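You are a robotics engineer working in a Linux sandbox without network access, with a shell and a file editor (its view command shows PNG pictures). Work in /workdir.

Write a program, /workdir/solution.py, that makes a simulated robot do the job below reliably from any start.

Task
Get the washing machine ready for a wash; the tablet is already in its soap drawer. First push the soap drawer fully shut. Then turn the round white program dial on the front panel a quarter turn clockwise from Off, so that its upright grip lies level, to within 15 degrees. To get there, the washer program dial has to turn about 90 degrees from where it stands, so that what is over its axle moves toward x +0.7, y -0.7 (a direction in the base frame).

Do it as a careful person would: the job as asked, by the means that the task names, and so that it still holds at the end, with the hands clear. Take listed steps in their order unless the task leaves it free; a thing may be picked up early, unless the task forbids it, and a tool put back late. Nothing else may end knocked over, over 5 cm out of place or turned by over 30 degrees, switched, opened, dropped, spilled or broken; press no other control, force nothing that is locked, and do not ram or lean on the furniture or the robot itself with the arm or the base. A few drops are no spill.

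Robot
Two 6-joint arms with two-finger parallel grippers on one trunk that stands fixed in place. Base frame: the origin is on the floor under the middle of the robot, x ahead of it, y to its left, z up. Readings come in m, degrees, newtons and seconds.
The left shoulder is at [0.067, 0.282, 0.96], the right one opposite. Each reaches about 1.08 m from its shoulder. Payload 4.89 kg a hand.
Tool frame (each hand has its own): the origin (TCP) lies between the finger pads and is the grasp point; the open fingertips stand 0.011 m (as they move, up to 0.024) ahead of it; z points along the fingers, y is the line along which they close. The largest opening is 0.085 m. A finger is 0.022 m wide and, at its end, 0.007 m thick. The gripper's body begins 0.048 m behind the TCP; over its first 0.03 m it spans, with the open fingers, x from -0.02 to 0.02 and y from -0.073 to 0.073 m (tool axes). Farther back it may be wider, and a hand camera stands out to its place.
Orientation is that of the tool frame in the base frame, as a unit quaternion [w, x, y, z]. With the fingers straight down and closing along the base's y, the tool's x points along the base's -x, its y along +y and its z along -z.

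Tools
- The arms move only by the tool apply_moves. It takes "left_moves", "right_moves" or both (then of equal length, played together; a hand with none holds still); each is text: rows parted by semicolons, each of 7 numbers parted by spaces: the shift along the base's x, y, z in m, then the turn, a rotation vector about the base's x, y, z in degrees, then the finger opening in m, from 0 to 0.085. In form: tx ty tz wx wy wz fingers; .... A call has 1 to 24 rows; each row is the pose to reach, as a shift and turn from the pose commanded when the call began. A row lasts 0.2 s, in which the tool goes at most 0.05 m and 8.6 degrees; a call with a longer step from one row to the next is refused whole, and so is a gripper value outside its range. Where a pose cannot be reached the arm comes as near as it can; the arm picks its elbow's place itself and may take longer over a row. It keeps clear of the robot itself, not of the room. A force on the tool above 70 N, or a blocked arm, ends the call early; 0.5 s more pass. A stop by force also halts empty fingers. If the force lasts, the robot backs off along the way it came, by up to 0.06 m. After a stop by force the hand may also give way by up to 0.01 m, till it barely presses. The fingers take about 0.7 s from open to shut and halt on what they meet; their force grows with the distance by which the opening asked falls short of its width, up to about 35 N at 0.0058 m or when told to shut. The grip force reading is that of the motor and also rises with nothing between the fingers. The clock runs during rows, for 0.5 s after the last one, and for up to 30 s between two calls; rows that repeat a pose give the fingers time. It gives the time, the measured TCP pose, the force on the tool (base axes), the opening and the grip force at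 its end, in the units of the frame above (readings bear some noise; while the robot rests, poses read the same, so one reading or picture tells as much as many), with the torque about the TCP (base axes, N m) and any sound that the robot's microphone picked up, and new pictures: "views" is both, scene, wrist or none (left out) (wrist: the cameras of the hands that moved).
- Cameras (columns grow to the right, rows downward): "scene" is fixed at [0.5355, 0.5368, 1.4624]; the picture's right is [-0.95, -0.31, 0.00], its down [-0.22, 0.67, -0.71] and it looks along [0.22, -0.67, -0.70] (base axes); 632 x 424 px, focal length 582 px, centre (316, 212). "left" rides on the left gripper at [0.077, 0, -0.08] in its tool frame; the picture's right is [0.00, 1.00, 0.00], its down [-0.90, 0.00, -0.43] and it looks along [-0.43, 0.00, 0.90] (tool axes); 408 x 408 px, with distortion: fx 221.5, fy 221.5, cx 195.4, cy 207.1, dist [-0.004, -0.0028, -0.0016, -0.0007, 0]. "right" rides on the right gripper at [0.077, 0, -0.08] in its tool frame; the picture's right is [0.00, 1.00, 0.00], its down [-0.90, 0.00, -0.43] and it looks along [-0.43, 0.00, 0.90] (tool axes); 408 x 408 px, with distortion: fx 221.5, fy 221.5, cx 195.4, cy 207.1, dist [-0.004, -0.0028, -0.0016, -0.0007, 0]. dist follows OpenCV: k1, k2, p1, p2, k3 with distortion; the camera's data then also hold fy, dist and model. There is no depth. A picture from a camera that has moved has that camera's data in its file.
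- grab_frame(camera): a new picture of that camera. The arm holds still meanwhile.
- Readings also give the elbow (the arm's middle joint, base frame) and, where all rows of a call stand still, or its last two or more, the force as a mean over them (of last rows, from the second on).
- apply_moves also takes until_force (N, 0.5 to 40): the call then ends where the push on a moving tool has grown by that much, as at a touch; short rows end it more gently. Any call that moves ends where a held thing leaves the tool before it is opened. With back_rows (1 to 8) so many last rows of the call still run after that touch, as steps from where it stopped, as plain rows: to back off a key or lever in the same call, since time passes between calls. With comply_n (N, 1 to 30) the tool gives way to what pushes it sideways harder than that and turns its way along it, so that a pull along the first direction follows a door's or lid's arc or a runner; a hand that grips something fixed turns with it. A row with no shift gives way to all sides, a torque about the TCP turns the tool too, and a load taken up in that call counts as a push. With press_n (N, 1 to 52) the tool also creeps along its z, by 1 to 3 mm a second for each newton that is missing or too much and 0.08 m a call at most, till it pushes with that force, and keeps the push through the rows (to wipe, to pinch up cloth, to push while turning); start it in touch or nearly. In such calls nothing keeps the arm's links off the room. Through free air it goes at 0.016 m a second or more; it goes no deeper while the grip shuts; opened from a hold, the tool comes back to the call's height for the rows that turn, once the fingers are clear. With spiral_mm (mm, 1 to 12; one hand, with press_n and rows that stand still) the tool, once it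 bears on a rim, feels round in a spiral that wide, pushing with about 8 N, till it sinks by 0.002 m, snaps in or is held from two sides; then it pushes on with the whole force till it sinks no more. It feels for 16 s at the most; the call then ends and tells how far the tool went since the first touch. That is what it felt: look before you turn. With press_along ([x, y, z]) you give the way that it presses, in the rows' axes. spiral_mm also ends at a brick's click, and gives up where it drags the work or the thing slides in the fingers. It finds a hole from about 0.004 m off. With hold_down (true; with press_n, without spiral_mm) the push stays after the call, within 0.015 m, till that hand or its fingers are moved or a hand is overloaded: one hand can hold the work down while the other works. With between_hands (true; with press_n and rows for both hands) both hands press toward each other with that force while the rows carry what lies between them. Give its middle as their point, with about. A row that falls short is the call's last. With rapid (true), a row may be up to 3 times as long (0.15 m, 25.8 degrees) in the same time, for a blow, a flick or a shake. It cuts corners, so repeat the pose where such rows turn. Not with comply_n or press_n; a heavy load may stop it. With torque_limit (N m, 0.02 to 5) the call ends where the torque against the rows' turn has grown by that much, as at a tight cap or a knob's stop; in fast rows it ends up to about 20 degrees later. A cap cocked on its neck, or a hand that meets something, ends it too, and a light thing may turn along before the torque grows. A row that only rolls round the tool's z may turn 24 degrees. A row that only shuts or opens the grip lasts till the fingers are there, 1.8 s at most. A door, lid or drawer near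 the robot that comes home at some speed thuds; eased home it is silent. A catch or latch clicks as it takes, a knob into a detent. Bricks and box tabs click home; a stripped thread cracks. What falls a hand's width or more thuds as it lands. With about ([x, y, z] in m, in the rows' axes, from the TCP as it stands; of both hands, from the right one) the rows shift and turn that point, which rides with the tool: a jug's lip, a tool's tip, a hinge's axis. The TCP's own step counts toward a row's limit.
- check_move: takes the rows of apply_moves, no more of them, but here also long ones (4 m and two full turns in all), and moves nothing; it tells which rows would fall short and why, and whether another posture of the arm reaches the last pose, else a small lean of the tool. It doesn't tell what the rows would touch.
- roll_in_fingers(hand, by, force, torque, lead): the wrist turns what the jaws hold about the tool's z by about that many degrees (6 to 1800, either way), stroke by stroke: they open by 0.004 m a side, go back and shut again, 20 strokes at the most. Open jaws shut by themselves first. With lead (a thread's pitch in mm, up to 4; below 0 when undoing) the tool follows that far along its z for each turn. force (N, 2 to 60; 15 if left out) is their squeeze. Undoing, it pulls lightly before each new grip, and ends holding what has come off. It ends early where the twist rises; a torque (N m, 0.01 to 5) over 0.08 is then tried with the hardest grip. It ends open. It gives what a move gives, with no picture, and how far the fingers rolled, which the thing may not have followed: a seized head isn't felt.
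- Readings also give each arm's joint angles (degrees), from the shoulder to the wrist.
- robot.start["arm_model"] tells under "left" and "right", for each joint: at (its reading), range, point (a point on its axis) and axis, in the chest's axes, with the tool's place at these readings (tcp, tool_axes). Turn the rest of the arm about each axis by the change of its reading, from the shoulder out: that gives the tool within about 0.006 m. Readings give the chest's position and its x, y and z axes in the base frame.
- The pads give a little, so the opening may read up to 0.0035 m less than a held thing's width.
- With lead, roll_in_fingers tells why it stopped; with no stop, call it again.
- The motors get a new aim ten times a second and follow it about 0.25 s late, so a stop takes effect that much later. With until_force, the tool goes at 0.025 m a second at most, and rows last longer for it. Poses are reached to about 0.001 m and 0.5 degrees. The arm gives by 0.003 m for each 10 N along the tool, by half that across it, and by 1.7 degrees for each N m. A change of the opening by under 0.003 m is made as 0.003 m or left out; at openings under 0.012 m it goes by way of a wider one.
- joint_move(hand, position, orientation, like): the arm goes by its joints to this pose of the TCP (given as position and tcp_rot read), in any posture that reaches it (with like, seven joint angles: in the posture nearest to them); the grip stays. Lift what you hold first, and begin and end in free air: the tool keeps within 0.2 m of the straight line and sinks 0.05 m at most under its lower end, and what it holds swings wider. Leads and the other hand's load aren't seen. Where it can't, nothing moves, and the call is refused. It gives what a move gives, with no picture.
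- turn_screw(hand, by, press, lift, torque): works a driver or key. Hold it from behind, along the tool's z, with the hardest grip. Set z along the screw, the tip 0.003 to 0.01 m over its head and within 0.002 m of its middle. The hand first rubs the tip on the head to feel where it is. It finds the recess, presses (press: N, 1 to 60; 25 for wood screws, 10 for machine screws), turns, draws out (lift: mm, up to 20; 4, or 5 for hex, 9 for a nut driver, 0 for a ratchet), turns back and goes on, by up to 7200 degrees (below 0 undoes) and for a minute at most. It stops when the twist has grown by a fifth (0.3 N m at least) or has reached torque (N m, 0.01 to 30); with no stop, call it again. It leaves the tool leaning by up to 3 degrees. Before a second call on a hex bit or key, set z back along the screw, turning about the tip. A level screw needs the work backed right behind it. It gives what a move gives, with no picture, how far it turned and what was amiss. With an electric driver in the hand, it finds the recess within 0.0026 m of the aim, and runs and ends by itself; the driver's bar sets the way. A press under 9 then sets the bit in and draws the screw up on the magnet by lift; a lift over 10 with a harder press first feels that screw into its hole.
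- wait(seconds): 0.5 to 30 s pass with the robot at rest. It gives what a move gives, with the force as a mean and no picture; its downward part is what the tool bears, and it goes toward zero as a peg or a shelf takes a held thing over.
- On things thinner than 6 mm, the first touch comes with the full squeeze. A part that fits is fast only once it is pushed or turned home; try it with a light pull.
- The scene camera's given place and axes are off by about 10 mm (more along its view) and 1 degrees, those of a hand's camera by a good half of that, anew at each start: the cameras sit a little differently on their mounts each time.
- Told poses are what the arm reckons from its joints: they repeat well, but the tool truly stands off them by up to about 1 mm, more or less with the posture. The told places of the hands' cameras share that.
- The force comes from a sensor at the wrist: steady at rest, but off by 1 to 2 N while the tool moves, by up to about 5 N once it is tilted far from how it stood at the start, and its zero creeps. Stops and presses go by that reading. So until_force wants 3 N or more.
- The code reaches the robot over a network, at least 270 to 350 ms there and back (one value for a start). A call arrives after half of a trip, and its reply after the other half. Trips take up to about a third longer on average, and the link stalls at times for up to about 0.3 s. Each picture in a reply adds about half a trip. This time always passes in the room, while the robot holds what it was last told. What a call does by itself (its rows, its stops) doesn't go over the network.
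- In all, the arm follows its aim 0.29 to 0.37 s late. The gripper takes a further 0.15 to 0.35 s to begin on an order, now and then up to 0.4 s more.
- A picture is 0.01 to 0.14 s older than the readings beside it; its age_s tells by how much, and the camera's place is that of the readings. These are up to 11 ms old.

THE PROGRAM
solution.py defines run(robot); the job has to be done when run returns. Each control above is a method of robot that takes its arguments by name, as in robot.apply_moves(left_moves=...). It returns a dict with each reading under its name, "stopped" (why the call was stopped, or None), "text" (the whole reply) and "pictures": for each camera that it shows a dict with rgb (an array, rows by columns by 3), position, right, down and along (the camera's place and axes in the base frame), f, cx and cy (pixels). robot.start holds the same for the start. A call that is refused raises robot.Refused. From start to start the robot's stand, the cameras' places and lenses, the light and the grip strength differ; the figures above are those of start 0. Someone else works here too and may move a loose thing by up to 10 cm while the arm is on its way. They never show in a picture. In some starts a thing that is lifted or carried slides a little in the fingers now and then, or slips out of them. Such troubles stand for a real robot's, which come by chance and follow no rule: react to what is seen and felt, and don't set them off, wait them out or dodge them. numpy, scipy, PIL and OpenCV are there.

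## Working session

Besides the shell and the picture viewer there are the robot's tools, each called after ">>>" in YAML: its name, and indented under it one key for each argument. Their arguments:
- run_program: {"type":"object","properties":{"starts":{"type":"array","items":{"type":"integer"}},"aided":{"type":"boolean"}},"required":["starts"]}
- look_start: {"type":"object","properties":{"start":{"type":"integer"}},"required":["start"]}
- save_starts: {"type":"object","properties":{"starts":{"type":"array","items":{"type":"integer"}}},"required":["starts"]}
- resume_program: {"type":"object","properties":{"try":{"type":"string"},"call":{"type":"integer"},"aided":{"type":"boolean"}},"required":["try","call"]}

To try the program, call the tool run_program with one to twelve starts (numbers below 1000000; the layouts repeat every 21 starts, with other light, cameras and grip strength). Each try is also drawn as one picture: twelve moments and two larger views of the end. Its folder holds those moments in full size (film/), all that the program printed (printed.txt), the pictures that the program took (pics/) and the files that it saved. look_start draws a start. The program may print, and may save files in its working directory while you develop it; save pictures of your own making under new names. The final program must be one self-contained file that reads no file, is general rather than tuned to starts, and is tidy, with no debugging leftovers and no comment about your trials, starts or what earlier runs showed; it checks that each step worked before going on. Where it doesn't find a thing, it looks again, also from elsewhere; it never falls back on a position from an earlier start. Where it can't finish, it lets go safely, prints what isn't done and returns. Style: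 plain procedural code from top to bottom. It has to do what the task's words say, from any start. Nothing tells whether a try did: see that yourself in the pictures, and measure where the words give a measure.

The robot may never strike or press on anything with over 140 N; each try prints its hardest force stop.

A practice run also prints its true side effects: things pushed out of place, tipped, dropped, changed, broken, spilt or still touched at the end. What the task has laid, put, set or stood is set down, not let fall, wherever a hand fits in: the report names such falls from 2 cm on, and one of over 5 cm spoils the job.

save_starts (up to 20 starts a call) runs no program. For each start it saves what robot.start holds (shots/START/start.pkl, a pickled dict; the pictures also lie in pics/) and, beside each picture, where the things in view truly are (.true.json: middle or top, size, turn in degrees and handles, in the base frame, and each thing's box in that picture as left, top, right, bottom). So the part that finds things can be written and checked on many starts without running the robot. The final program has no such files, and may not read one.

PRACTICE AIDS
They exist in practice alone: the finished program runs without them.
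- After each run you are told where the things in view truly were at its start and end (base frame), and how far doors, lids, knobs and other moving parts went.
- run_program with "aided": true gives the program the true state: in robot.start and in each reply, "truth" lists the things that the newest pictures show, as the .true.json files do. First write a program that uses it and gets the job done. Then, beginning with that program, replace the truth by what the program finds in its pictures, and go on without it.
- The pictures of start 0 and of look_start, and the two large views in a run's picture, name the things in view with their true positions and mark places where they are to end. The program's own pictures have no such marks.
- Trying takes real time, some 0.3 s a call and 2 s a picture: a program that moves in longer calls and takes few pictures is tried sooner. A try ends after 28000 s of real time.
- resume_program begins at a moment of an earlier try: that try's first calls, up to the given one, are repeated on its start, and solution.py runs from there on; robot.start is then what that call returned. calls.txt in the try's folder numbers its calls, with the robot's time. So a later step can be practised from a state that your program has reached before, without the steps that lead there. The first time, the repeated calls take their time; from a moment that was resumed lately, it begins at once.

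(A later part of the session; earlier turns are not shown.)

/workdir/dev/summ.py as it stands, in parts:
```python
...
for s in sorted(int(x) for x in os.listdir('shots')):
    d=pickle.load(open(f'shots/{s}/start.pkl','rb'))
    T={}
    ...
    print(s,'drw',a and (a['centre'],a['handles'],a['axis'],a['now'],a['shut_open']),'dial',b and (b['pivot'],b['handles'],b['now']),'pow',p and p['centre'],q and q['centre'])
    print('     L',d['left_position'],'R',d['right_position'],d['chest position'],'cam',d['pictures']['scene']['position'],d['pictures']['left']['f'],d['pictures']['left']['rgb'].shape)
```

View /workdir/dev/m0.png

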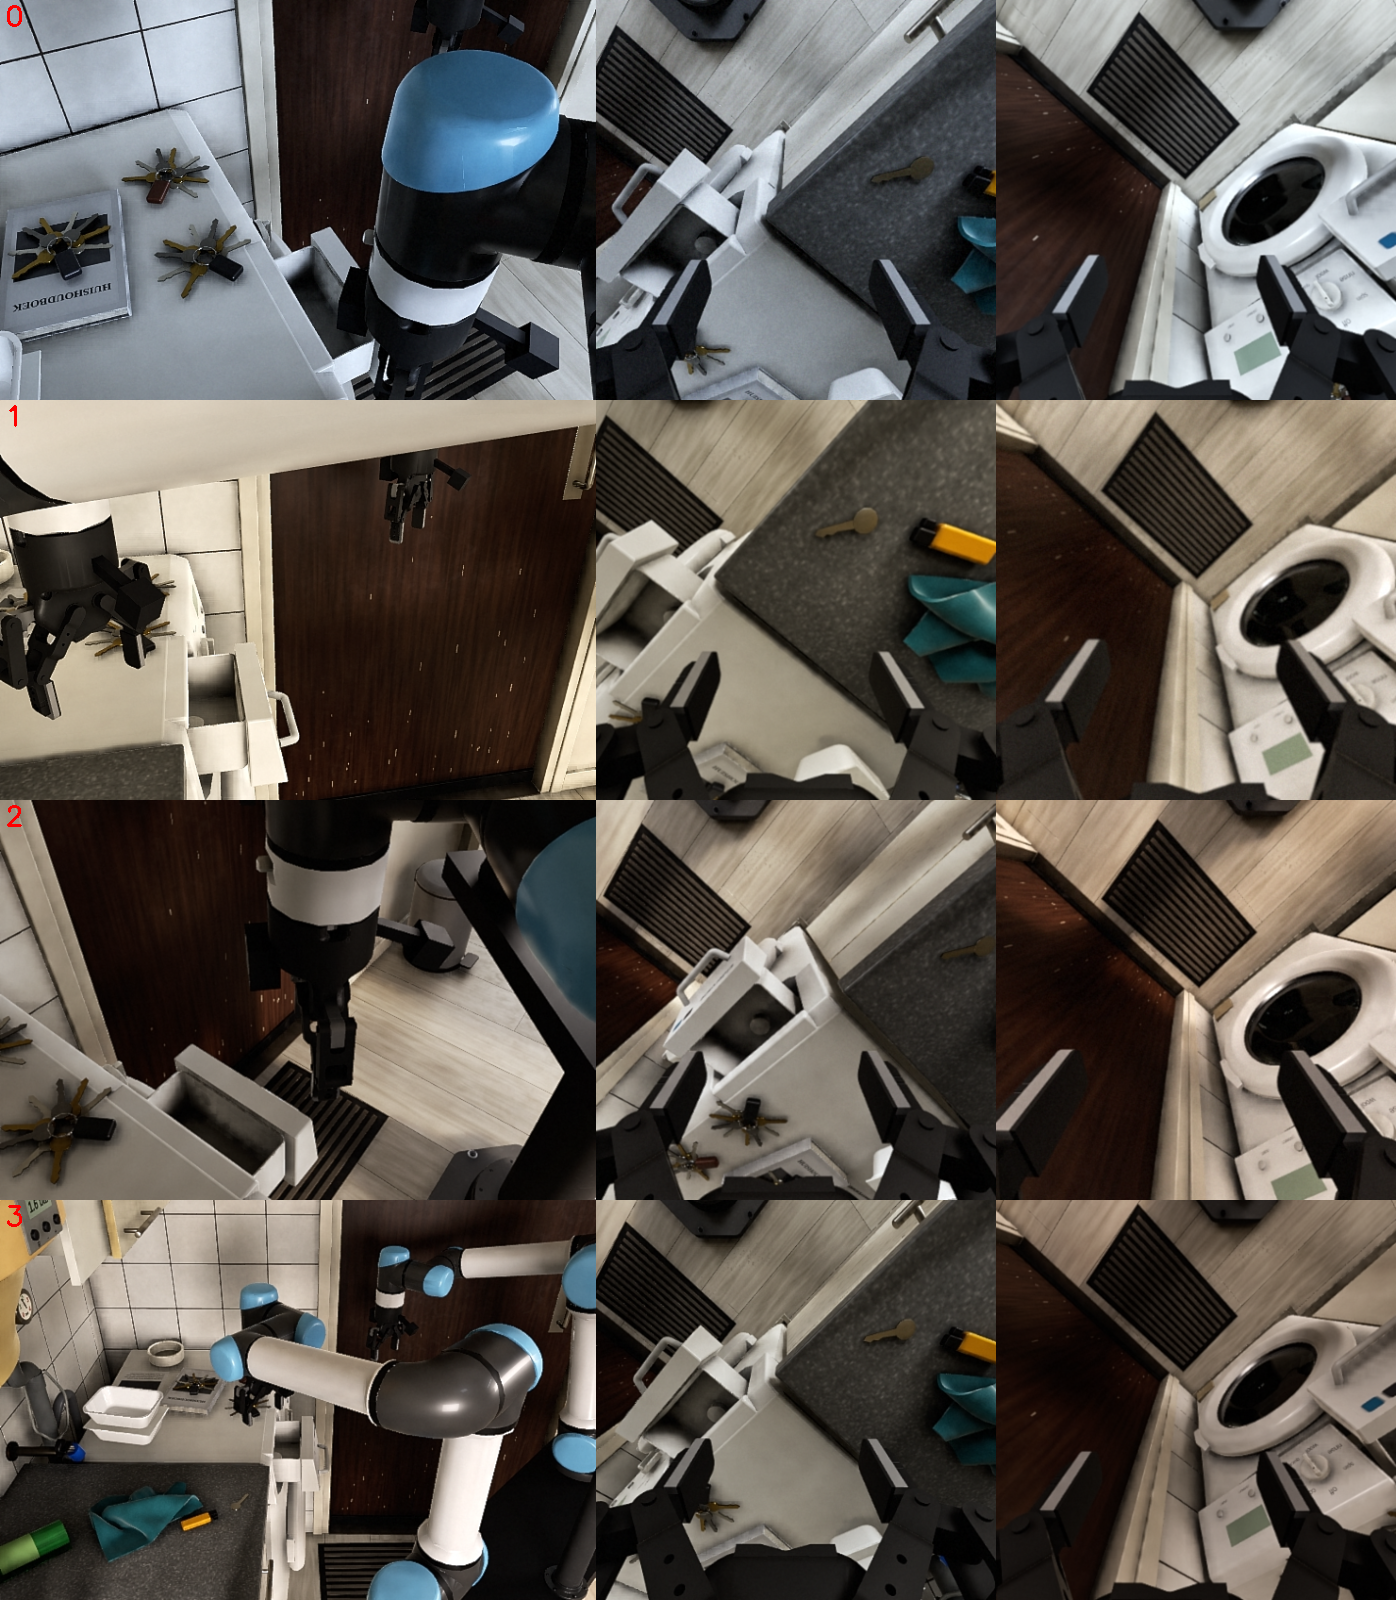

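View /workdir/dev/m1.png

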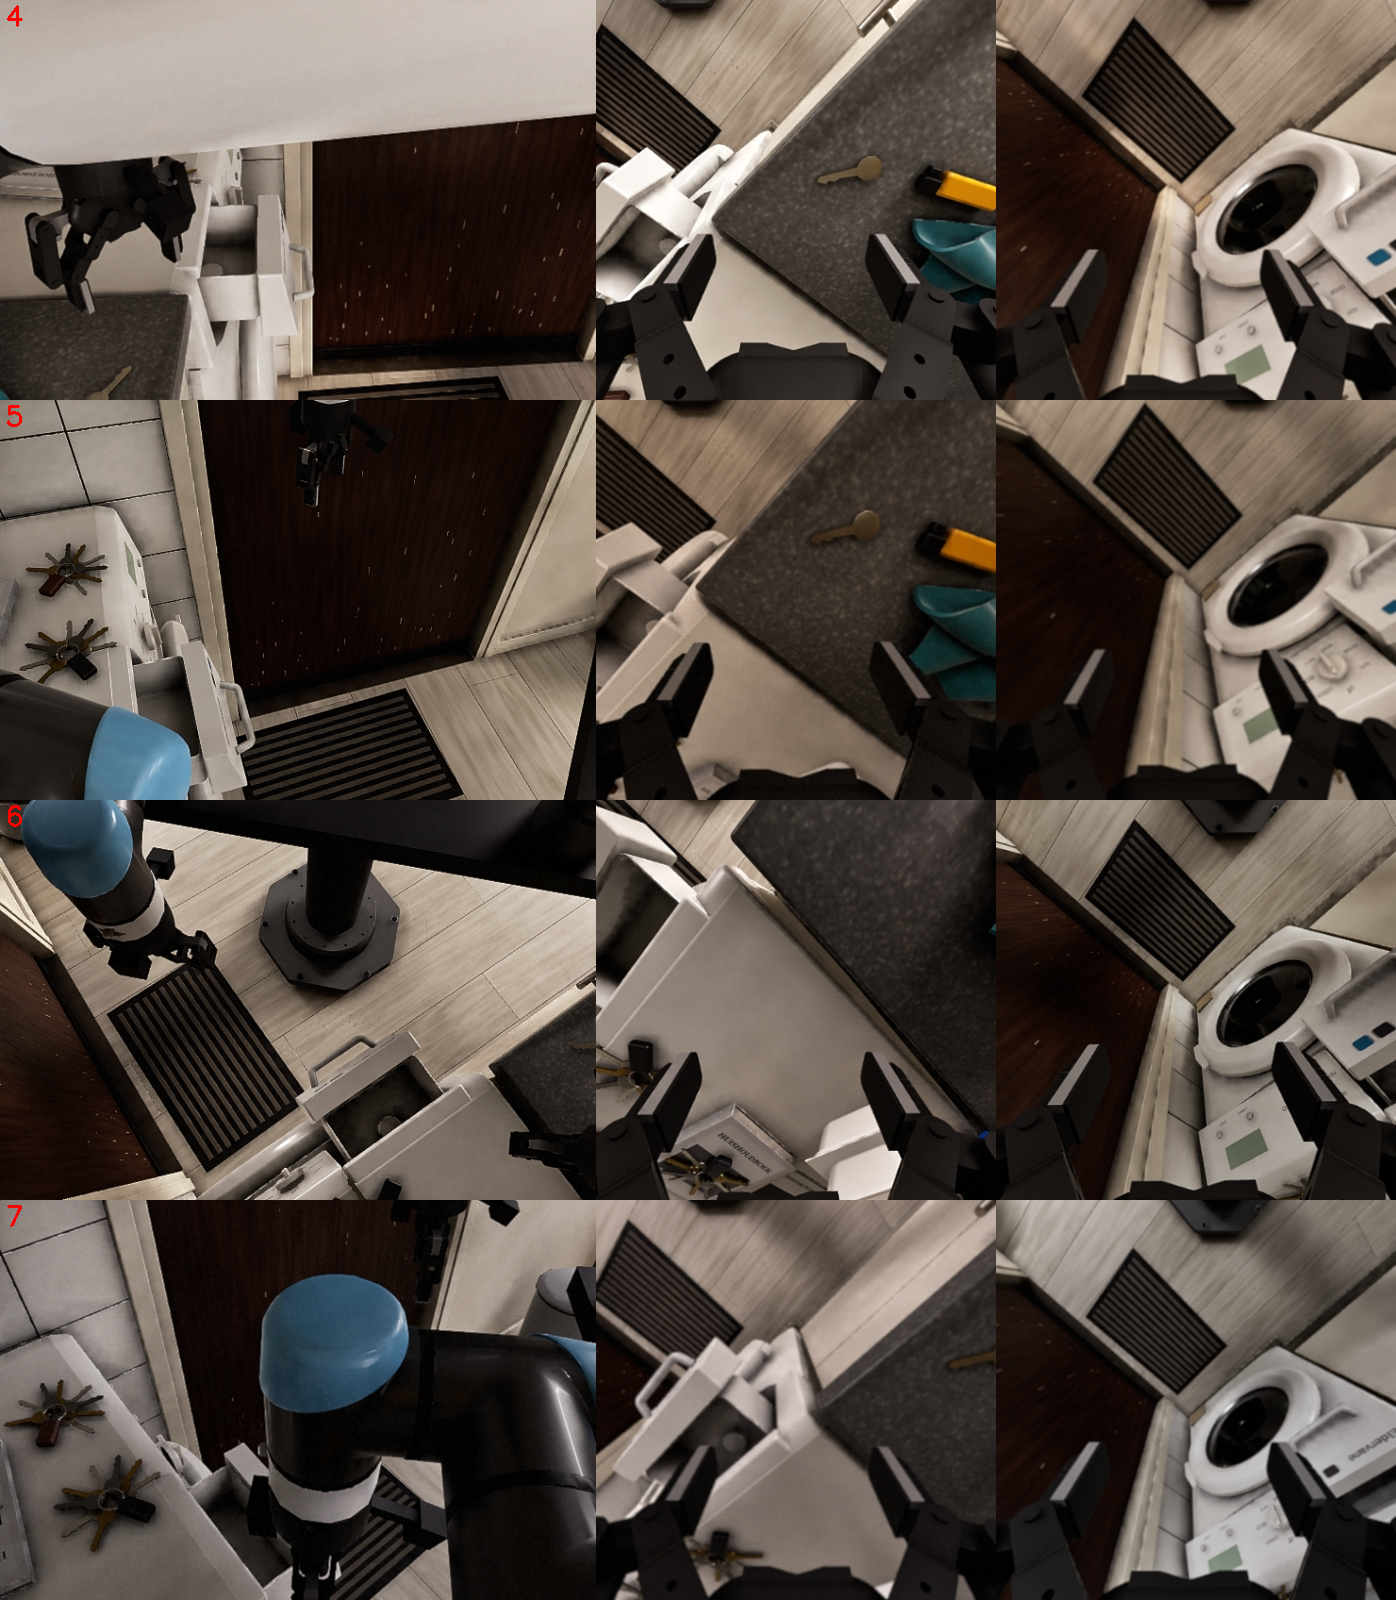

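```bash
cd /workdir; cat > dev/mont2.py <<'E'
import pickle,sys,numpy as np,cv2
cam=sys.argv[2]; n=int(sys.argv[3]); h=int(sys.argv[4])
ss=[int(x) for x in sys.argv[5:]]
ims=[]
for s in ss:
    d=pickle.load(open(f'shots/{s}/start.pkl','rb'))
    im=d['pictures'][cam]['rgb']
    im=cv2.resize(im,(int(im.shape[1]*h/im.shape[0]),h),interpolation=cv2.INTER_AREA).copy()
    cv2.putText(im,str(s),(5,25),0,0.9,(255,0,0),2); ims.append(im)
W=max(i.shape[1] for i in ims)
ims=[np.pad(r,((0,0),(0,W-r.shape[1]),(0,0))) for r in ims]
while len(ims)%n: ims.append(ims[0]*0)
cv2.imwrite(sys.argv[1],np.vstack([np.hstack(ims[i:i+n]) for i in range(0,len(ims),n)])[:,:,::-1])
E
python3 dev/mont2.py dev/m2.png right 5 320 $(seq 8 27); python3 dev/mont2.py dev/m3.png scene 4 270 8 9 10 11 14 18 19 20 22 26 28 34
python3 - <<'E'
import pickle
for s in range(0,40,1):
    d=pickle.load(open(f'/workdir/shots/{s}/start.pkl','rb'))
    p=d['pictures']['right']
    print(s,p['f'],p['fy'],p['cx'],p['cy'],p['dist'],p['model'],p['rgb'].shape,(p['position']-d['right_position']).round(4),p['along'],d['right_tcp_rot'])
E
```

```text
0 221.5 221.5 195.4 207.1 [-0.004  -0.0028 -0.0016 -0.0007  0.    ] radial (408, 408, 3) [-0.0775 -0.0004  0.0789] [ 0.4304 -0.     -0.9026] [0.0, 0.0, 1.0, 0.0]
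1 221.5 221.5 195.4 207.1 [-0.004  -0.0028 -0.0016 -0.0007  0.    ] radial (408, 408, 3) [-0.0766 -0.0008  0.0791] [ 4.299e-01 -7.000e-04 -9.029e-01] [0.0, 0.001, 1.0, 0.0]
2 221.5 221.5 195.4 207.1 [-0.004  -0.0028 -0.0016 -0.0007  0.    ] radial (408, 408, 3) [-0.077   0.001   0.0785] [ 4.312e-01 -5.000e-04 -9.023e-01] [0.0, 0.0, 1.0, 0.0]
3 221.5 221.5 195.4 207.1 [-0.004  -0.0028 -0.0016 -0.0007  0.    ] radial (408, 408, 3) [-0.078   0.0002  0.0785] [ 4.306e-01  1.000e-04 -9.026e-01] [0.0, 0.0, 1.0, 0.0]
4 221.5 221.5 195.4 207.1 [-0.004  -0.0028 -0.0016 -0.0007  0.    ] radial (408, 408, 3) [-0.0781  0.0007  0.0788] [ 4.282e-01  9.000e-04 -9.037e-01] [0.0, 0.0, 1.0, 0.0]
5 221.5 221.5 195.4 207.1 [-0.004  -0.0028 -0.0016 -0.0007  0.    ] radial (408, 408, 3) [-0.0774 -0.0012  0.0788] [ 4.299e-01  6.000e-04 -9.028e-01] [0.0, -0.001, 1.0, 0.0]
6 221.5 221.5 195.4 207.1 [-0.004  -0.0028 -0.0016 -0.0007  0.    ] radial (408, 408, 3) [-0.0758 -0.0003  0.0785] [ 4.299e-01 -6.000e-04 -9.028e-01] [0.0, 0.0, 1.0, 0.0]
7 221.5 221.5 195.4 207.1 [-0.004  -0.0028 -0.0016 -0.0007  0.    ] radial (408, 408, 3) [-0.0772  0.0009  0.0787] [ 4.303e-01 -2.000e-04 -9.026e-01] [0.0, 0.0, 1.0, 0.0]
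8 221.5 221.5 195.4 207.1 [-0.004  -0.0028 -0.0016 -0.0007  0.    ] radial (408, 408, 3) [-0.0773  0.0008  0.0788] [ 0.4311 -0.0013 -0.9024] [0.0, -0.001, 1.0, 0.0]
9 221.5 221.5 195.4 207.1 [-0.004  -0.0028 -0.0016 -0.0007  0.    ] radial (408, 408, 3) [-0.0767 -0.0011  0.0787] [ 0.4324  0.001  -0.9017] [0.0, -0.001, 1.0, 0.0]
10 221.5 221.5 195.4 207.1 [-0.004  -0.0028 -0.0016 -0.0007  0.    ] radial (408, 408, 3) [-0.0781 -0.0003  0.0786] [ 4.309e-01  4.000e-04 -9.024e-01] [0.0, 0.0, 1.0, 0.0]
11 221.5 221.5 195.4 207.1 [-0.004  -0.0028 -0.0016 -0.0007  0.    ] radial (408, 408, 3) [-0.0777 -0.0005  0.0789] [ 0.4294  0.001  -0.9031] [0.0, 0.0, 1.0, 0.0]
12 221.5 221.5 195.4 207.1 [-0.004  -0.0028 -0.0016 -0.0007  0.    ] radial (408, 408, 3) [-0.0778  0.0006  0.0785] [ 4.298e-01  8.000e-04 -9.029e-01] [0.0, 0.0, 1.0, 0.0]
13 221.5 221.5 195.4 207.1 [-0.004  -0.0028 -0.0016 -0.0007  0.    ] radial (408, 408, 3) [-0.0779 -0.0006  0.0791] [ 4.290e-01 -2.000e-04 -9.033e-01] [-0.001, 0.0, 1.0, 0.0]
14 221.5 221.5 195.4 207.1 [-0.004  -0.0028 -0.0016 -0.0007  0.    ] radial (408, 408, 3) [-0.0764  0.0014  0.0784] [ 0.4306  0.0019 -0.9025] [0.0, 0.0, 1.0, 0.0]
15 221.5 221.5 195.4 207.1 [-0.004  -0.0028 -0.0016 -0.0007  0.    ] radial (408, 408, 3) [-0.0762 -0.0004  0.079 ] [ 4.301e-01 -4.000e-04 -9.028e-01] [0.0, 0.0, 1.0, 0.0]
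16 221.5 221.5 195.4 207.1 [-0.004  -0.0028 -0.0016 -0.0007  0.    ] radial (408, 408, 3) [-0.0766 -0.0008  0.079 ] [ 0.429   0.0015 -0.9033] [0.0, 0.0, 1.0, 0.0]
17 221.5 221.5 195.4 207.1 [-0.004  -0.0028 -0.0016 -0.0007  0.    ] radial (408, 408, 3) [-0.0775 -0.001   0.0788] [ 0.4305  0.0013 -0.9026] [0.0, 0.0, 1.0, 0.0]
18 221.5 221.5 195.4 207.1 [-0.004  -0.0028 -0.0016 -0.0007  0.    ] radial (408, 408, 3) [-0.0761 -0.0001  0.0789] [ 4.314e-01 -8.000e-04 -9.022e-01] [0.0, 0.0, 1.0, 0.0]
19 221.5 221.5 195.4 207.1 [-0.004  -0.0028 -0.0016 -0.0007  0.    ] radial (408, 408, 3) [-0.0761  0.0008  0.0787] [ 4.298e-01  5.000e-04 -9.029e-01] [0.001, -0.001, 1.0, 0.0]
20 221.5 221.5 195.4 207.1 [-0.004  -0.0028 -0.0016 -0.0007  0.    ] radial (408, 408, 3) [-0.0778 -0.0004  0.0788] [ 4.296e-01 -9.000e-04 -9.030e-01] [0.0, -0.001, 1.0, 0.0]
21 221.5 221.5 195.4 207.1 [-0.004  -0.0028 -0.0016 -0.0007  0.    ] radial (408, 408, 3) [-0.0774  0.0012  0.0786] [ 4.311e-01 -3.000e-04 -9.023e-01] [0.0, 0.0, 1.0, 0.0]
22 221.5 221.5 195.4 207.1 [-0.004  -0.0028 -0.0016 -0.0007  0.    ] radial (408, 408, 3) [-0.077   0.0013  0.0787] [ 0.4288 -0.001  -0.9034] [0.0, 0.0, 1.0, 0.0]
23 221.5 221.5 195.4 207.1 [-0.004  -0.0028 -0.0016 -0.0007  0.    ] radial (408, 408, 3) [-0.0782 -0.0009  0.0787] [ 0.4299  0.     -0.9029] [0.0, -0.001, 1.0, 0.0]
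24 221.5 221.5 195.4 207.1 [-0.004  -0.0028 -0.0016 -0.0007  0.    ] radial (408, 408, 3) [-0.0762 -0.0008  0.0783] [ 4.310e-01 -4.000e-04 -9.023e-01] [0.0, 0.0, 1.0, 0.0]
25 221.5 221.5 195.4 207.1 [-0.004  -0.0028 -0.0016 -0.0007  0.    ] radial (408, 408, 3) [-0.0762 -0.0005  0.0788] [ 4.307e-01  3.000e-04 -9.025e-01] [0.0, 0.0, 1.0, 0.0]
26 221.5 221.5 195.4 207.1 [-0.004  -0.0028 -0.0016 -0.0007  0.    ] radial (408, 408, 3) [-0.0765 -0.0014  0.0785] [ 0.4317  0.0016 -0.902 ] [0.001, 0.0, 1.0, 0.0]
27 221.5 221.5 195.4 207.1 [-0.004  -0.0028 -0.0016 -0.0007  0.    ] radial (408, 408, 3) [-0.0771  0.001   0.079 ] [ 4.296e-01  8.000e-04 -9.030e-01] [0.0, 0.0, 1.0, 0.0]
28 221.5 221.5 195.4 207.1 [-0.004  -0.0028 -0.0016 -0.0007  0.    ] radial (408, 408, 3) [-0.0776  0.0003  0.079 ] [ 0.4289 -0.001  -0.9034] [0.0, -0.001, 1.0, -0.001]
29 221.5 221.5 195.4 207.1 [-0.004  -0.0028 -0.0016 -0.0007  0.    ] radial (408, 408, 3) [-0.0759  0.      0.0787] [ 4.311e-01  9.000e-04 -9.024e-01] [0.001, -0.001, 1.0, 0.0]
30 221.5 221.5 195.4 207.1 [-0.004  -0.0028 -0.0016 -0.0007  0.    ] radial (408, 408, 3) [-0.0773  0.0008  0.0789] [ 4.306e-01  7.000e-04 -9.025e-01] [0.0, 0.0, 1.0, 0.0]
31 221.5 221.5 195.4 207.1 [-0.004  -0.0028 -0.0016 -0.0007  0.    ] radial (408, 408, 3) [-0.0764 -0.0009  0.0788] [ 4.297e-01 -6.000e-04 -9.030e-01] [0.0, 0.001, 1.0, 0.0]
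32 221.5 221.5 195.4 207.1 [-0.004  -0.0028 -0.0016 -0.0007  0.    ] radial (408, 408, 3) [-0.0759 -0.0005  0.0787] [ 0.4294 -0.0014 -0.9031] [0.0, 0.0, 1.0, 0.0]
33 221.5 221.5 195.4 207.1 [-0.004  -0.0028 -0.0016 -0.0007  0.    ] radial (408, 408, 3) [-0.0765 -0.0015  0.0787] [ 4.302e-01  5.000e-04 -9.027e-01] [0.0, 0.0, 1.0, 0.0]
34 221.5 221.5 195.4 207.1 [-0.004  -0.0028 -0.0016 -0.0007  0.    ] radial (408, 408, 3) [-0.0761  0.0004  0.0788] [ 0.432  -0.0013 -0.9019] [0.0, 0.0, 1.0, 0.0]
35 221.5 221.5 195.4 207.1 [-0.004  -0.0028 -0.0016 -0.0007  0.    ] radial (408, 408, 3) [-0.0775  0.0003  0.079 ] [ 0.4272 -0.0017 -0.9042] [-0.001, 0.001, 1.0, 0.0]
36 221.5 221.5 195.4 207.1 [-0.004  -0.0028 -0.0016 -0.0007  0.    ] radial (408, 408, 3) [-0.0782  0.0004  0.0785] [ 4.307e-01 -3.000e-04 -9.024e-01] [0.0, -0.001, 1.0, 0.0]
37 221.5 221.5 195.4 207.1 [-0.004  -0.0028 -0.0016 -0.0007  0.    ] radial (408, 408, 3) [-0.0762 -0.0012  0.0788] [ 4.307e-01  5.000e-04 -9.025e-01] [0.0, 0.0, 1.0, 0.0]
38 221.5 221.5 195.4 207.1 [-0.004  -0.0028 -0.0016 -0.0007  0.    ] radial (408, 408, 3) [-0.0774 -0.0009  0.0789] [ 4.314e-01  4.000e-04 -9.021e-01] [0.0, 0.0, 1.0, 0.0]
39 221.5 221.5 195.4 207.1 [-0.004  -0.0028 -0.0016 -0.0007  0.    ] radial (408, 408, 3) [-0.0772 -0.0013  0.0786] [ 4.302e-01 -1.000e-04 -9.027e-01] [0.0, 0.0, 1.0, 0.0]
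```

View /workdir/dev/m2.png

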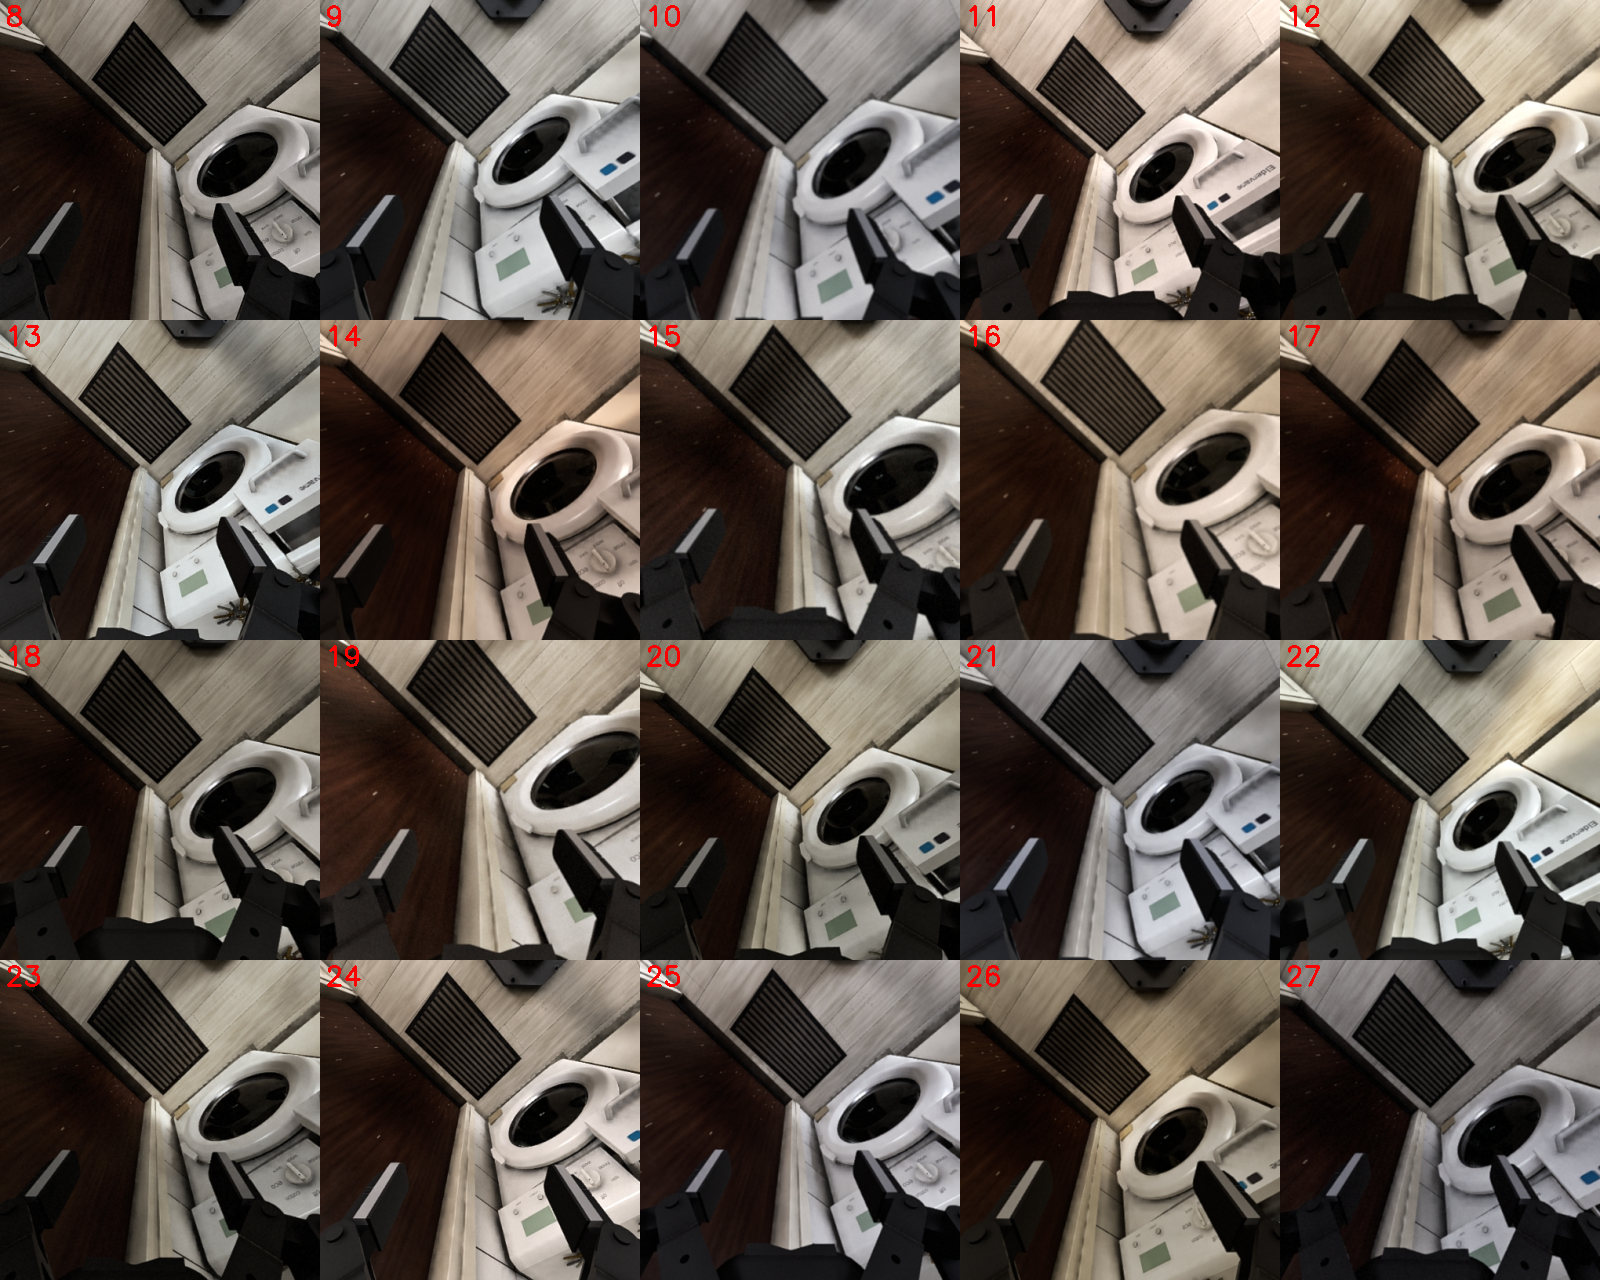

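View /workdir/dev/m3.png

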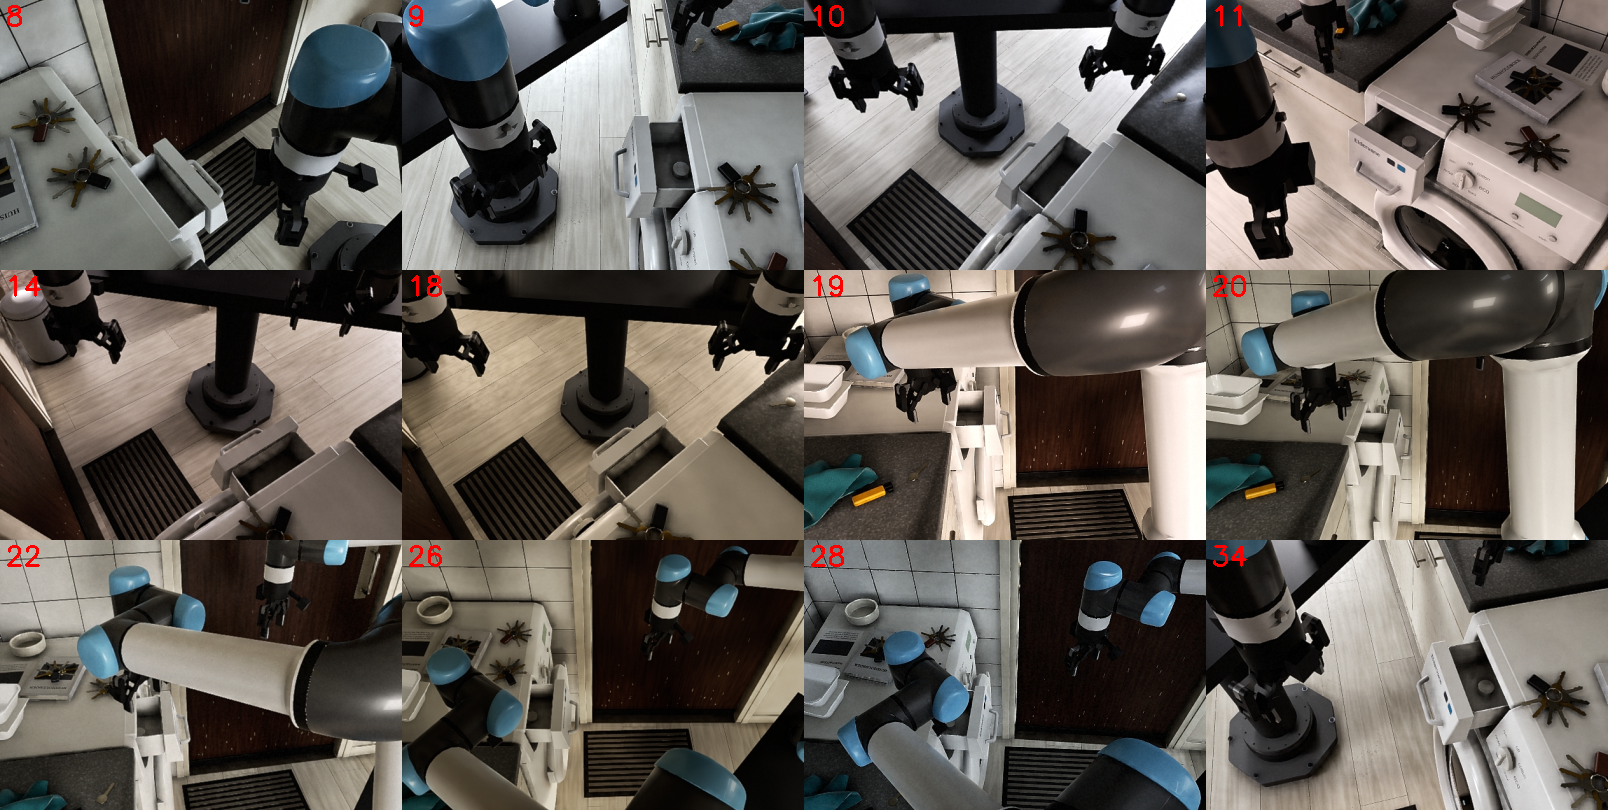

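```bash
cd /workdir; cat > dev/kin.py <<'E'
import pickle,numpy as np
from scipy.spatial.transform import Rotation as Rot
from scipy.optimize import least_squares
d=pickle.load(open('/workdir/shots/0/start.pkl','rb'))
M=d['arm_model']['right']
def fk(q,M=M):
    R=np.eye(3);t=np.zeros(3);pts=[]
    for i in range(7):
        ax=np.array(M['axis'][i]);p=np.array(M['point'][i])
        pts.append(R@p+t+[0,0,.96])
        if not ax.any(): continue
        Ri=Rot.from_rotvec(ax/np.linalg.norm(ax)*np.radians(q[i]-M['at'][i])).as_matrix()
        t=R@(p-Ri@p)+t;R=R@Ri
    return R@np.array(M['tcp'])+t+[0,0,.96], R@np.array(M['tool_axes']).T, np.array(pts)
def ik(p,R,q0):
    def f(q):
        a,B,_=fk(q);return np.r_[(a-p)*10,Rot.from_matrix(B@R.T).as_rotvec(),q[2]]
    r=least_squares(f,q0);return r.x,r.cost
n=np.array([1,1,0])/2**.5;a=np.array([1,-1,0])/2**.5;up=np.array([0,0,1.])
def tool(pitch,roll,yaw=0):
    R=np.c_[-up,-a,n]
    R=R@Rot.from_euler('y',pitch,degrees=True).as_matrix()@Rot.from_euler('z',roll,degrees=True).as_matrix()
    return Rot.from_euler('z',yaw,degrees=True).as_matrix()@R
if __name__=='__main__':
    np.set_printoptions(precision=3,suppress=True,linewidth=200)
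    for piv in ([.775,.029,.82],[.881,.064,.82]):
        piv=np.array(piv)
        for name,off,pitch,roll in [('view',(-.05,-.4,.08),30,0),('predrawer',(-.17,-.2,0),0,0),('drawer',(-.17,-.03,0),0,0),('dial',(0,-.015,0),0,0),('dial90',(0,-.015,0),0,90),('dial-170',(0,-.015,0),0,-170)]:
            p=piv+off[0]*a+off[1]*n+off[2]*up
            q0=np.array(M['at']);q0[4]+=60;q0[6]=roll
            q,c=ik(p,tool(pitch,roll),q0)
            P=fk(q)[2]-piv
            print(name,p,q.round(0),'%.1e'%c,'elbow',np.array([P[3]@a,P[3]@n,P[3][2]]),'w1',np.array([P[4]@a,P[4]@n,P[4][2]]))
    print(tool(30,0))
E
python3 dev/kin.py
```

```text
view [ 0.457 -0.218  0.9  ] [-20.  23.  -0. 161. 221.  38. -47.] 1.2e-17 elbow [-0.044 -0.747  0.533] w1 [-0.068 -0.759  0.142]
predrawer [0.513 0.008 0.82 ] [ 22.  69.   0. 117. 276.  67.   0.] 2.2e-22 elbow [-0.037 -0.455  0.29 ] w1 [-0.053 -0.492 -0.1  ]
drawer [0.634 0.128 0.82 ] [ 29.  72.  -0.  88. 251.  74.   0.] 2.3e-24 elbow [-0.084 -0.432  0.27 ] w1 [-0.048 -0.307 -0.1  ]
dial [0.764 0.018 0.82 ] [ 14.  75.  -0.  79. 244.  59.   0.] 1.7e-20 elbow [ 0.019 -0.469  0.253] w1 [ 0.108 -0.323 -0.1  ]
dial90 [0.764 0.018 0.82 ] [ 14.  75.  -0.  79. 244.  59.  90.] 1.7e-20 elbow [ 0.019 -0.469  0.253] w1 [ 0.108 -0.323 -0.1  ]
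dial-170 [0.764 0.018 0.82 ] [  14.   75.   -0.   79.  244.   59. -170.] 1.8e-20 elbow [ 0.019 -0.469  0.253] w1 [ 0.108 -0.323 -0.1  ]
view [ 0.563 -0.183  0.9  ] [ -8.  28.  -0. 141. 216.  47. -33.] 2.4e-23 elbow [-0.083 -0.795  0.514] w1 [-0.027 -0.752  0.128]
predrawer [0.619 0.043 0.82 ] [ 21.  70.   0. 100. 260.  66.   0.] 1.9e-27 elbow [-0.082 -0.556  0.286] w1 [-0.054 -0.494 -0.1  ]
drawer [0.74  0.163 0.82 ] [ 27.  79.   0.  66. 235.  72.   0.] 6.8e-28 elbow [-0.117 -0.524  0.222] w1 [-0.049 -0.311 -0.1  ]
dial [0.87  0.053 0.82 ] [ 14.  84.  -0.  52. 226.  59.   0.] 6.3e-22 elbow [-0.029 -0.555  0.183] w1 [ 0.109 -0.322 -0.1  ]
dial90 [0.87  0.053 0.82 ] [ 14.  84.  -0.  52. 226.  59.  90.] 6.4e-22 elbow [-0.029 -0.555  0.183] w1 [ 0.109 -0.322 -0.1  ]
dial-170 [0.87  0.053 0.82 ] [  14.   84.   -0.   52.  226.   59. -170.] 6.3e-22 elbow [-0.029 -0.555  0.183] w1 [ 0.109 -0.322 -0.1  ]
[[-0.354 -0.707  0.612]
 [-0.354  0.707  0.612]
 [-0.866  0.    -0.5  ]]
```

>>> look_start:
  start: 11

```text
t: 0.0
left_position: [0.5657, 0.3105, 0.9727]
left_tcp_rot: [0.001, 0.001, 1.0, -0.001]
left_wrist_force: [0.0, 0.0, 0.0]
left_wrist_torque: [0.0, 0.0, 0.0]
left_finger_gap: 0.0851
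left_grasp_force: 0.0
left_joint angles: [-2.8, 6.1, 0.0, 109.3, 115.4, 89.9, -2.9]
left_elbow: [0.105, 0.415, 1.3831]
right_position: [0.5323, -0.1759, 1.0771]
right_tcp_rot: [0.0, 0.0, 1.0, 0.0]
right_wrist_force: [0.0, 0.0, 0.0]
right_wrist_torque: [0.0, 0.0, 0.0]
right_finger_gap: 0.0851
right_grasp_force: 0.0
right_joint angles: [12.7, 3.8, 0.0, 95.8, 99.5, 90.0, 12.7]
right_elbow: [0.086, -0.4069, 1.3842]
chest position: [-0.0, -0.0001, 0.96]
chest axes: [[1.0, 0.0, 0.0], [0.0, 1.0, 0.0], [0.0, 0.0, 1.0]]
pictures: runs/003_start11/pics/000_scene.png, runs/003_start11/pics/000_right.png, runs/003_start11/pics/000_left.png
```

```bash
cd /workdir; cat > dev/k2.py <<'E'
from kin import *
np.set_printoptions(precision=3,suppress=True,linewidth=200)
for p in ([.55,-.25,1.0],[.6,-.3,1.0],[.55,-.15,1.0],[.5,-.2,.95],[.6,-.15,.9]):
  for pitch,yaw in ((45,0),(30,0),(45,-15)):
    q0=np.array(M['at']);q0[4]+=60
    q,c=ik(np.array(p),tool(pitch,0,yaw),q0)
    print(p,pitch,yaw,q.round(0),'%.1e'%c,fk(q)[2][3],fk(q)[2][4])
E
cd dev; python3 k2.py; cd ..
cat > solution.py <<'E'
import pickle
import numpy as np
from scipy.spatial.transform import Rotation as Rot
UP=np.array([0,0,1.]); N=np.array([1,1,0])/2**.5; A=np.array([1,-1,0])/2**.5
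def pose(r):
    w,x,y,z=r['right_tcp_rot']; return np.array(r['right_position']),Rot.from_quat([x,y,z,w])
def tool(pitch,roll=0,yaw=0):
    return Rot.from_euler('z',yaw,degrees=True)*Rot.from_matrix(np.c_[-UP,-A,N])*Rot.from_euler('YZ',[pitch,roll],degrees=True)
def go(robot,r,p,R,gap,**kw):
    p0,R0=pose(r); d=p-p0; w=(R*R0.inv()).as_rotvec(degrees=True)
    k=int(max(1,np.ceil(np.linalg.norm(d)/.03),np.ceil(np.linalg.norm(w)/7)))
    rows=['%.5f %.5f %.5f %.3f %.3f %.3f %.4f'%(*(d*i/k),*(w*i/k),gap) for i in list(range(1,k+1))+[k]]
    r=robot.apply_moves(right_moves=';'.join(rows),**kw)
    print(r['t'],r['stopped'],np.round(pose(r)[0]-p,4),r['right_joint angles'],r['right_wrist_force'])
    return r
def run(robot):
    r=robot.start
    T={t['name']:t for t in r['truth']} if isinstance(r['truth'],list) else None
    if T is None: print(r['truth'])
    piv=np.array(T['washer program dial']['pivot'])
    log=[r]
    def at(a,n,z): return piv+a*A+n*N+z*UP
    for p,R,g in [(np.array([.55,-.25,1.0]),tool(45),.085),(np.array([.55,-.15,1.0]),tool(45),.085),
                (at(0,-.25,.1),tool(30),.085),(at(-.1,-.25,.1),tool(30),.085),(at(0,-.15,.05),tool(20),.085),(at(0.05,-.15,.05),tool(20),.085),(at(0.03,-.1,0.03),tool(10),.085),(at(0.03,-.1,0.03),tool(10),0.0),(at(0.05,-.15,.05),tool(20),.085),(at(0.1,-.2,.1),tool(60),.085)]:
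        r=go(robot,r,p,R,g,views='both')
        log.append(r)
    print(r['text'])
    pickle.dump([dict(x) for x in log],open('log.pkl','wb'))
E
```

```text
[0.55, -0.25, 1.0] 45 0 [-14.  -5.  -0. 136. 159.  53. -49.] 4.2e-16 [ 0.027 -0.405  1.384] [ 0.313 -0.474  1.125]
[0.55, -0.25, 1.0] 30 0 [-19.   2.   0. 144. 183.  39. -46.] 5.6e-17 [ 0.076 -0.418  1.385] [ 0.284 -0.491  1.061]
[0.55, -0.25, 1.0] 45 -15 [ -8.  -4.   0. 139. 172.  64. -29.] 3.1e-25 [ 0.028 -0.408  1.384] [ 0.305 -0.449  1.11 ]
[0.6, -0.3, 1.0] 45 0 [-19.   1.  -0. 129. 154.  51. -55.] 2.0e-27 [ 0.069 -0.416  1.385] [ 0.352 -0.512  1.131]
[0.6, -0.3, 1.0] 30 0 [-24.   7.   0. 137. 175.  36. -53.] 1.5e-15 [ 0.108 -0.434  1.382] [ 0.322 -0.529  1.068]
[0.6, -0.3, 1.0] 45 -15 [-15.   1.   0. 133. 169.  60. -35.] 5.0e-23 [ 0.067 -0.415  1.385] [ 0.34  -0.487  1.113]
[0.55, -0.15, 1.0] 45 0 [  2.   2.   0. 132. 170.  61. -33.] 4.0e-26 [ 0.073 -0.412  1.385] [ 0.354 -0.401  1.112]
[0.55, -0.15, 1.0] 30 0 [ -2.   9.   0. 139. 198.  51. -28.] 1.2e-22 [ 0.129 -0.415  1.379] [ 0.333 -0.423  1.045]
[0.55, -0.15, 1.0] 45 -15 [  8.   3.   0. 133. 179.  75. -16.] 3.8e-17 [ 0.077 -0.41   1.385] [ 0.347 -0.372  1.103]
[0.5, -0.2, 0.95] 45 0 [ -6.  -1.   0. 145. 176.  56. -42.] 4.9e-19 [ 0.051 -0.412  1.385] [ 0.281 -0.438  1.068]
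[0.5, -0.2, 0.95] 30 0 [-13.  11.  -0. 152. 206.  43. -38.] 1.9e-25 [ 0.139 -0.431  1.378] [ 0.252 -0.456  1.003]
[0.5, -0.2, 0.95] 45 -15 [  0.   1.   0. 147. 188.  69. -22.] 7.6e-25 [ 0.064 -0.413  1.385] [ 0.276 -0.413  1.056]
[0.6, -0.15, 0.9] 45 0 [  2.  21.  -0. 130. 187.  61. -33.] 3.0e-22 [ 0.215 -0.407  1.356] [ 0.403 -0.401  1.012]
[0.6, -0.15, 0.9] 30 0 [ -2.  31.   0. 134. 215.  51. -28.] 1.3e-28 [ 0.281 -0.42   1.323] [ 0.383 -0.423  0.945]
[0.6, -0.15, 0.9] 45 -15 [  7.  22.   0. 131. 196.  74. -17.] 2.9e-23 [ 0.219 -0.393  1.353] [ 0.395 -0.371  1.003]
```

>>> run_program:
  starts: [11]
  aided: true

```text
start 11: the program ran to its end; ended at 24 s after 10 calls; force stops 0; side effects: none; picture: runs/004_start11/film.png
truly, at the start (base frame, m): soap drawer middle [0.697, 0.125, 0.812], slid to 0.1 (shut 0.0, open 0.17); washer program dial middle [0.84, 0.023, 0.82], turned to 0.0 degrees (shut 0.0, open 300.0); single door key middle [0.575, 0.416, 0.911], turned -75.0 degrees; yellow lighter trigger middle [0.572, 0.488, 0.916], slid to -0.0 (shut 0.0, open 0.004); yellow lighter middle [0.588, 0.518, 0.916], turned -107.0 degrees; laundry tablet middle [0.738, 0.167, 0.797], turned -45.0 degrees; teal cleaning cloth middle [0.688, 0.604, 0.927], its own corners [[0.74, 0.622, 0.913], [0.687, 0.484, 0.935], [0.622, 0.486, 0.913], [0.625, 0.714, 0.913]], 39% lying open; house key bunch middle [0.872, 0.149, 0.906], turned -104.0 degrees; right kitchen drawer middle [0.569, 0.649, 0.775], slid to 0.0 (shut 0.0, open 0.38)
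truly, at the end (base frame, m): soap drawer middle [0.697, 0.125, 0.812], slid to 0.1 (shut 0.0, open 0.17); washer program dial middle [0.84, 0.023, 0.82], turned to 0.0 degrees (shut 0.0, open 300.0); single door key middle [0.575, 0.416, 0.911], turned -75.0 degrees; yellow lighter trigger middle [0.572, 0.488, 0.916], slid to -0.0 (shut 0.0, open 0.004); yellow lighter middle [0.588, 0.518, 0.916], turned -107.0 degrees; washer power button middle [0.933, -0.065, 0.792], slid to -0.0 (shut 0.0, open 0.003); washer start button middle [0.993, -0.125, 0.792], slid to -0.0 (shut 0.0, open 0.003); laundry tablet middle [0.738, 0.167, 0.797], turned -45.0 degrees; bicycle key bunch middle [0.99, 0.023, 0.906], turned -170.0 degrees; teal cleaning cloth middle [0.688, 0.604, 0.927], its own corners [[0.74, 0.622, 0.913], [0.687, 0.484, 0.935], [0.622, 0.486, 0.913], [0.625, 0.714, 0.913]], 39% lying open; house key bunch middle [0.872, 0.149, 0.906], turned -104.0 degrees; right kitchen drawer middle [0.569, 0.649, 0.775], slid to 0.0 (shut 0.0, open 0.38)
truly, parts that move: soap drawer slides from 0 (shut) to 170 (open) mm: 100 at the start, 100 to 100 on the way, 100 at the end; washer program dial turns from 0 (shut) to 300 (open) degrees: 0 at the start, 0 to 0 on the way, 0 at the end; yellow lighter trigger slides from 0 (shut) to 4 (open) mm: -0 at the start, -0 to -0 on the way, -0 at the end; right kitchen drawer slides from 0 (shut) to 380 (open) mm: 0 at the start, 0 to 0 on the way, 0 at the end; brown hall door turns from 0 (shut) to 92 (open) degrees: 0 at the start, 0 to 0 on the way, 0 at the end; washer power button slides from 0 (shut) to 3 (open) mm: -0 at the start, -0 to -0 on the way, -0 at the end; washer start button slides from 0 (shut) to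 3 (open) mm: -0 at the start, -0 to -0 on the way, -0 at the end; washing machine door turns from 0 (shut) to 115 (open) degrees: 0 at the start, 0 to 0 on the way, 0 at the end
2.8 None [ 0.     -0.0002 -0.0003] [-13.7, -4.8, 0.0, 136.1, 158.7, 52.6, -49.3] [-1.2, -1.5, 0.3]
5.1 None [-0.0005  0.0003  0.0005] [2.5, 1.6, 0.0, 132.3, 170.3, 61.8, -33.0] [-0.5, -2.2, 0.8]
7.5 None [ 0.0005 -0.0002 -0.0007] [-1.3, 32.5, 0.0, 122.5, 205.1, 51.2, -27.6] [-1.5, -2.4, 1.3]
9.8 None [0.0001 0.0003 0.0009] [8.6, 30.5, 0.0, 128.4, 213.4, 59.1, -20.2] [-1.1, -2.2, 0.4]
12.5 None [-0.0001 -0.0003 -0.0009] [5.0, 52.1, 0.0, 104.5, 221.1, 52.5, -16.0] [-1.7, -2.8, 0.8]
14.3 None [-0.0001  0.0002  0.0008] [1.3, 53.0, 0.0, 100.7, 217.1, 49.6, -17.8] [-1.4, -2.1, 0.4]
16.2 None [-0.0004 -0.0005  0.0001] [5.4, 64.2, 0.0, 88.9, 229.9, 51.2, -8.4] [-1.1, -2.5, 0.2]
18.5 None [ 0.0005  0.0007 -0.0003] [5.6, 64.4, 0.0, 88.6, 230.4, 51.8, -8.4] [-1.7, -2.8, 0.4]
20.6 None [-0.0005 -0.0002  0.0002] [1.3, 53.2, 0.0, 100.8, 217.4, 49.4, -17.8] [-1.6, -1.8, 0.3]
23.3 None [ 0.0005 -0.0004  0.0003] [1.5, 31.9, 0.0, 93.9, 148.3, 69.8, -39.4] [-0.8, -1.5, 0.2]
t: 23.3
left_position: [0.5655, 0.3103, 0.9727]
left_tcp_rot: [0.001, 0.001, 1.0, -0.001]
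left_wrist_force: [-0.1, -0.4, -0.1]
left_wrist_torque: [0.05, -0.01, 0.01]
left_finger_gap: 0.0851
left_grasp_force: 0.1
left_joint angles: [-2.8, 6.1, 0.0, 109.3, 115.4, 89.9, -2.9]
left_elbow: [0.105, 0.4152, 1.3829]
right_position: [0.7758, -0.1835, 0.9203]
right_tcp_rot: [0.238, -0.37, 0.892, 0.1]
right_wrist_force: [-0.8, -1.5, 0.2]
right_wrist_torque: [0.17, -0.09, 0.1]
right_finger_gap: 0.0851
right_grasp_force: 0.0
right_joint angles: [1.5, 31.9, 0.0, 93.9, 148.3, 69.8, -39.4]
right_elbow: [0.284, -0.4072, 1.3209]
right joints allow a turn about the tool's z of: [210.0, -130.0]
chest position: [-0.0, -0.0001, 0.96]
chest axes: [[1.0, 0.0, 0.0], [0.0, 1.0, 0.0], [0.0, 0.0, 1.0]]
```

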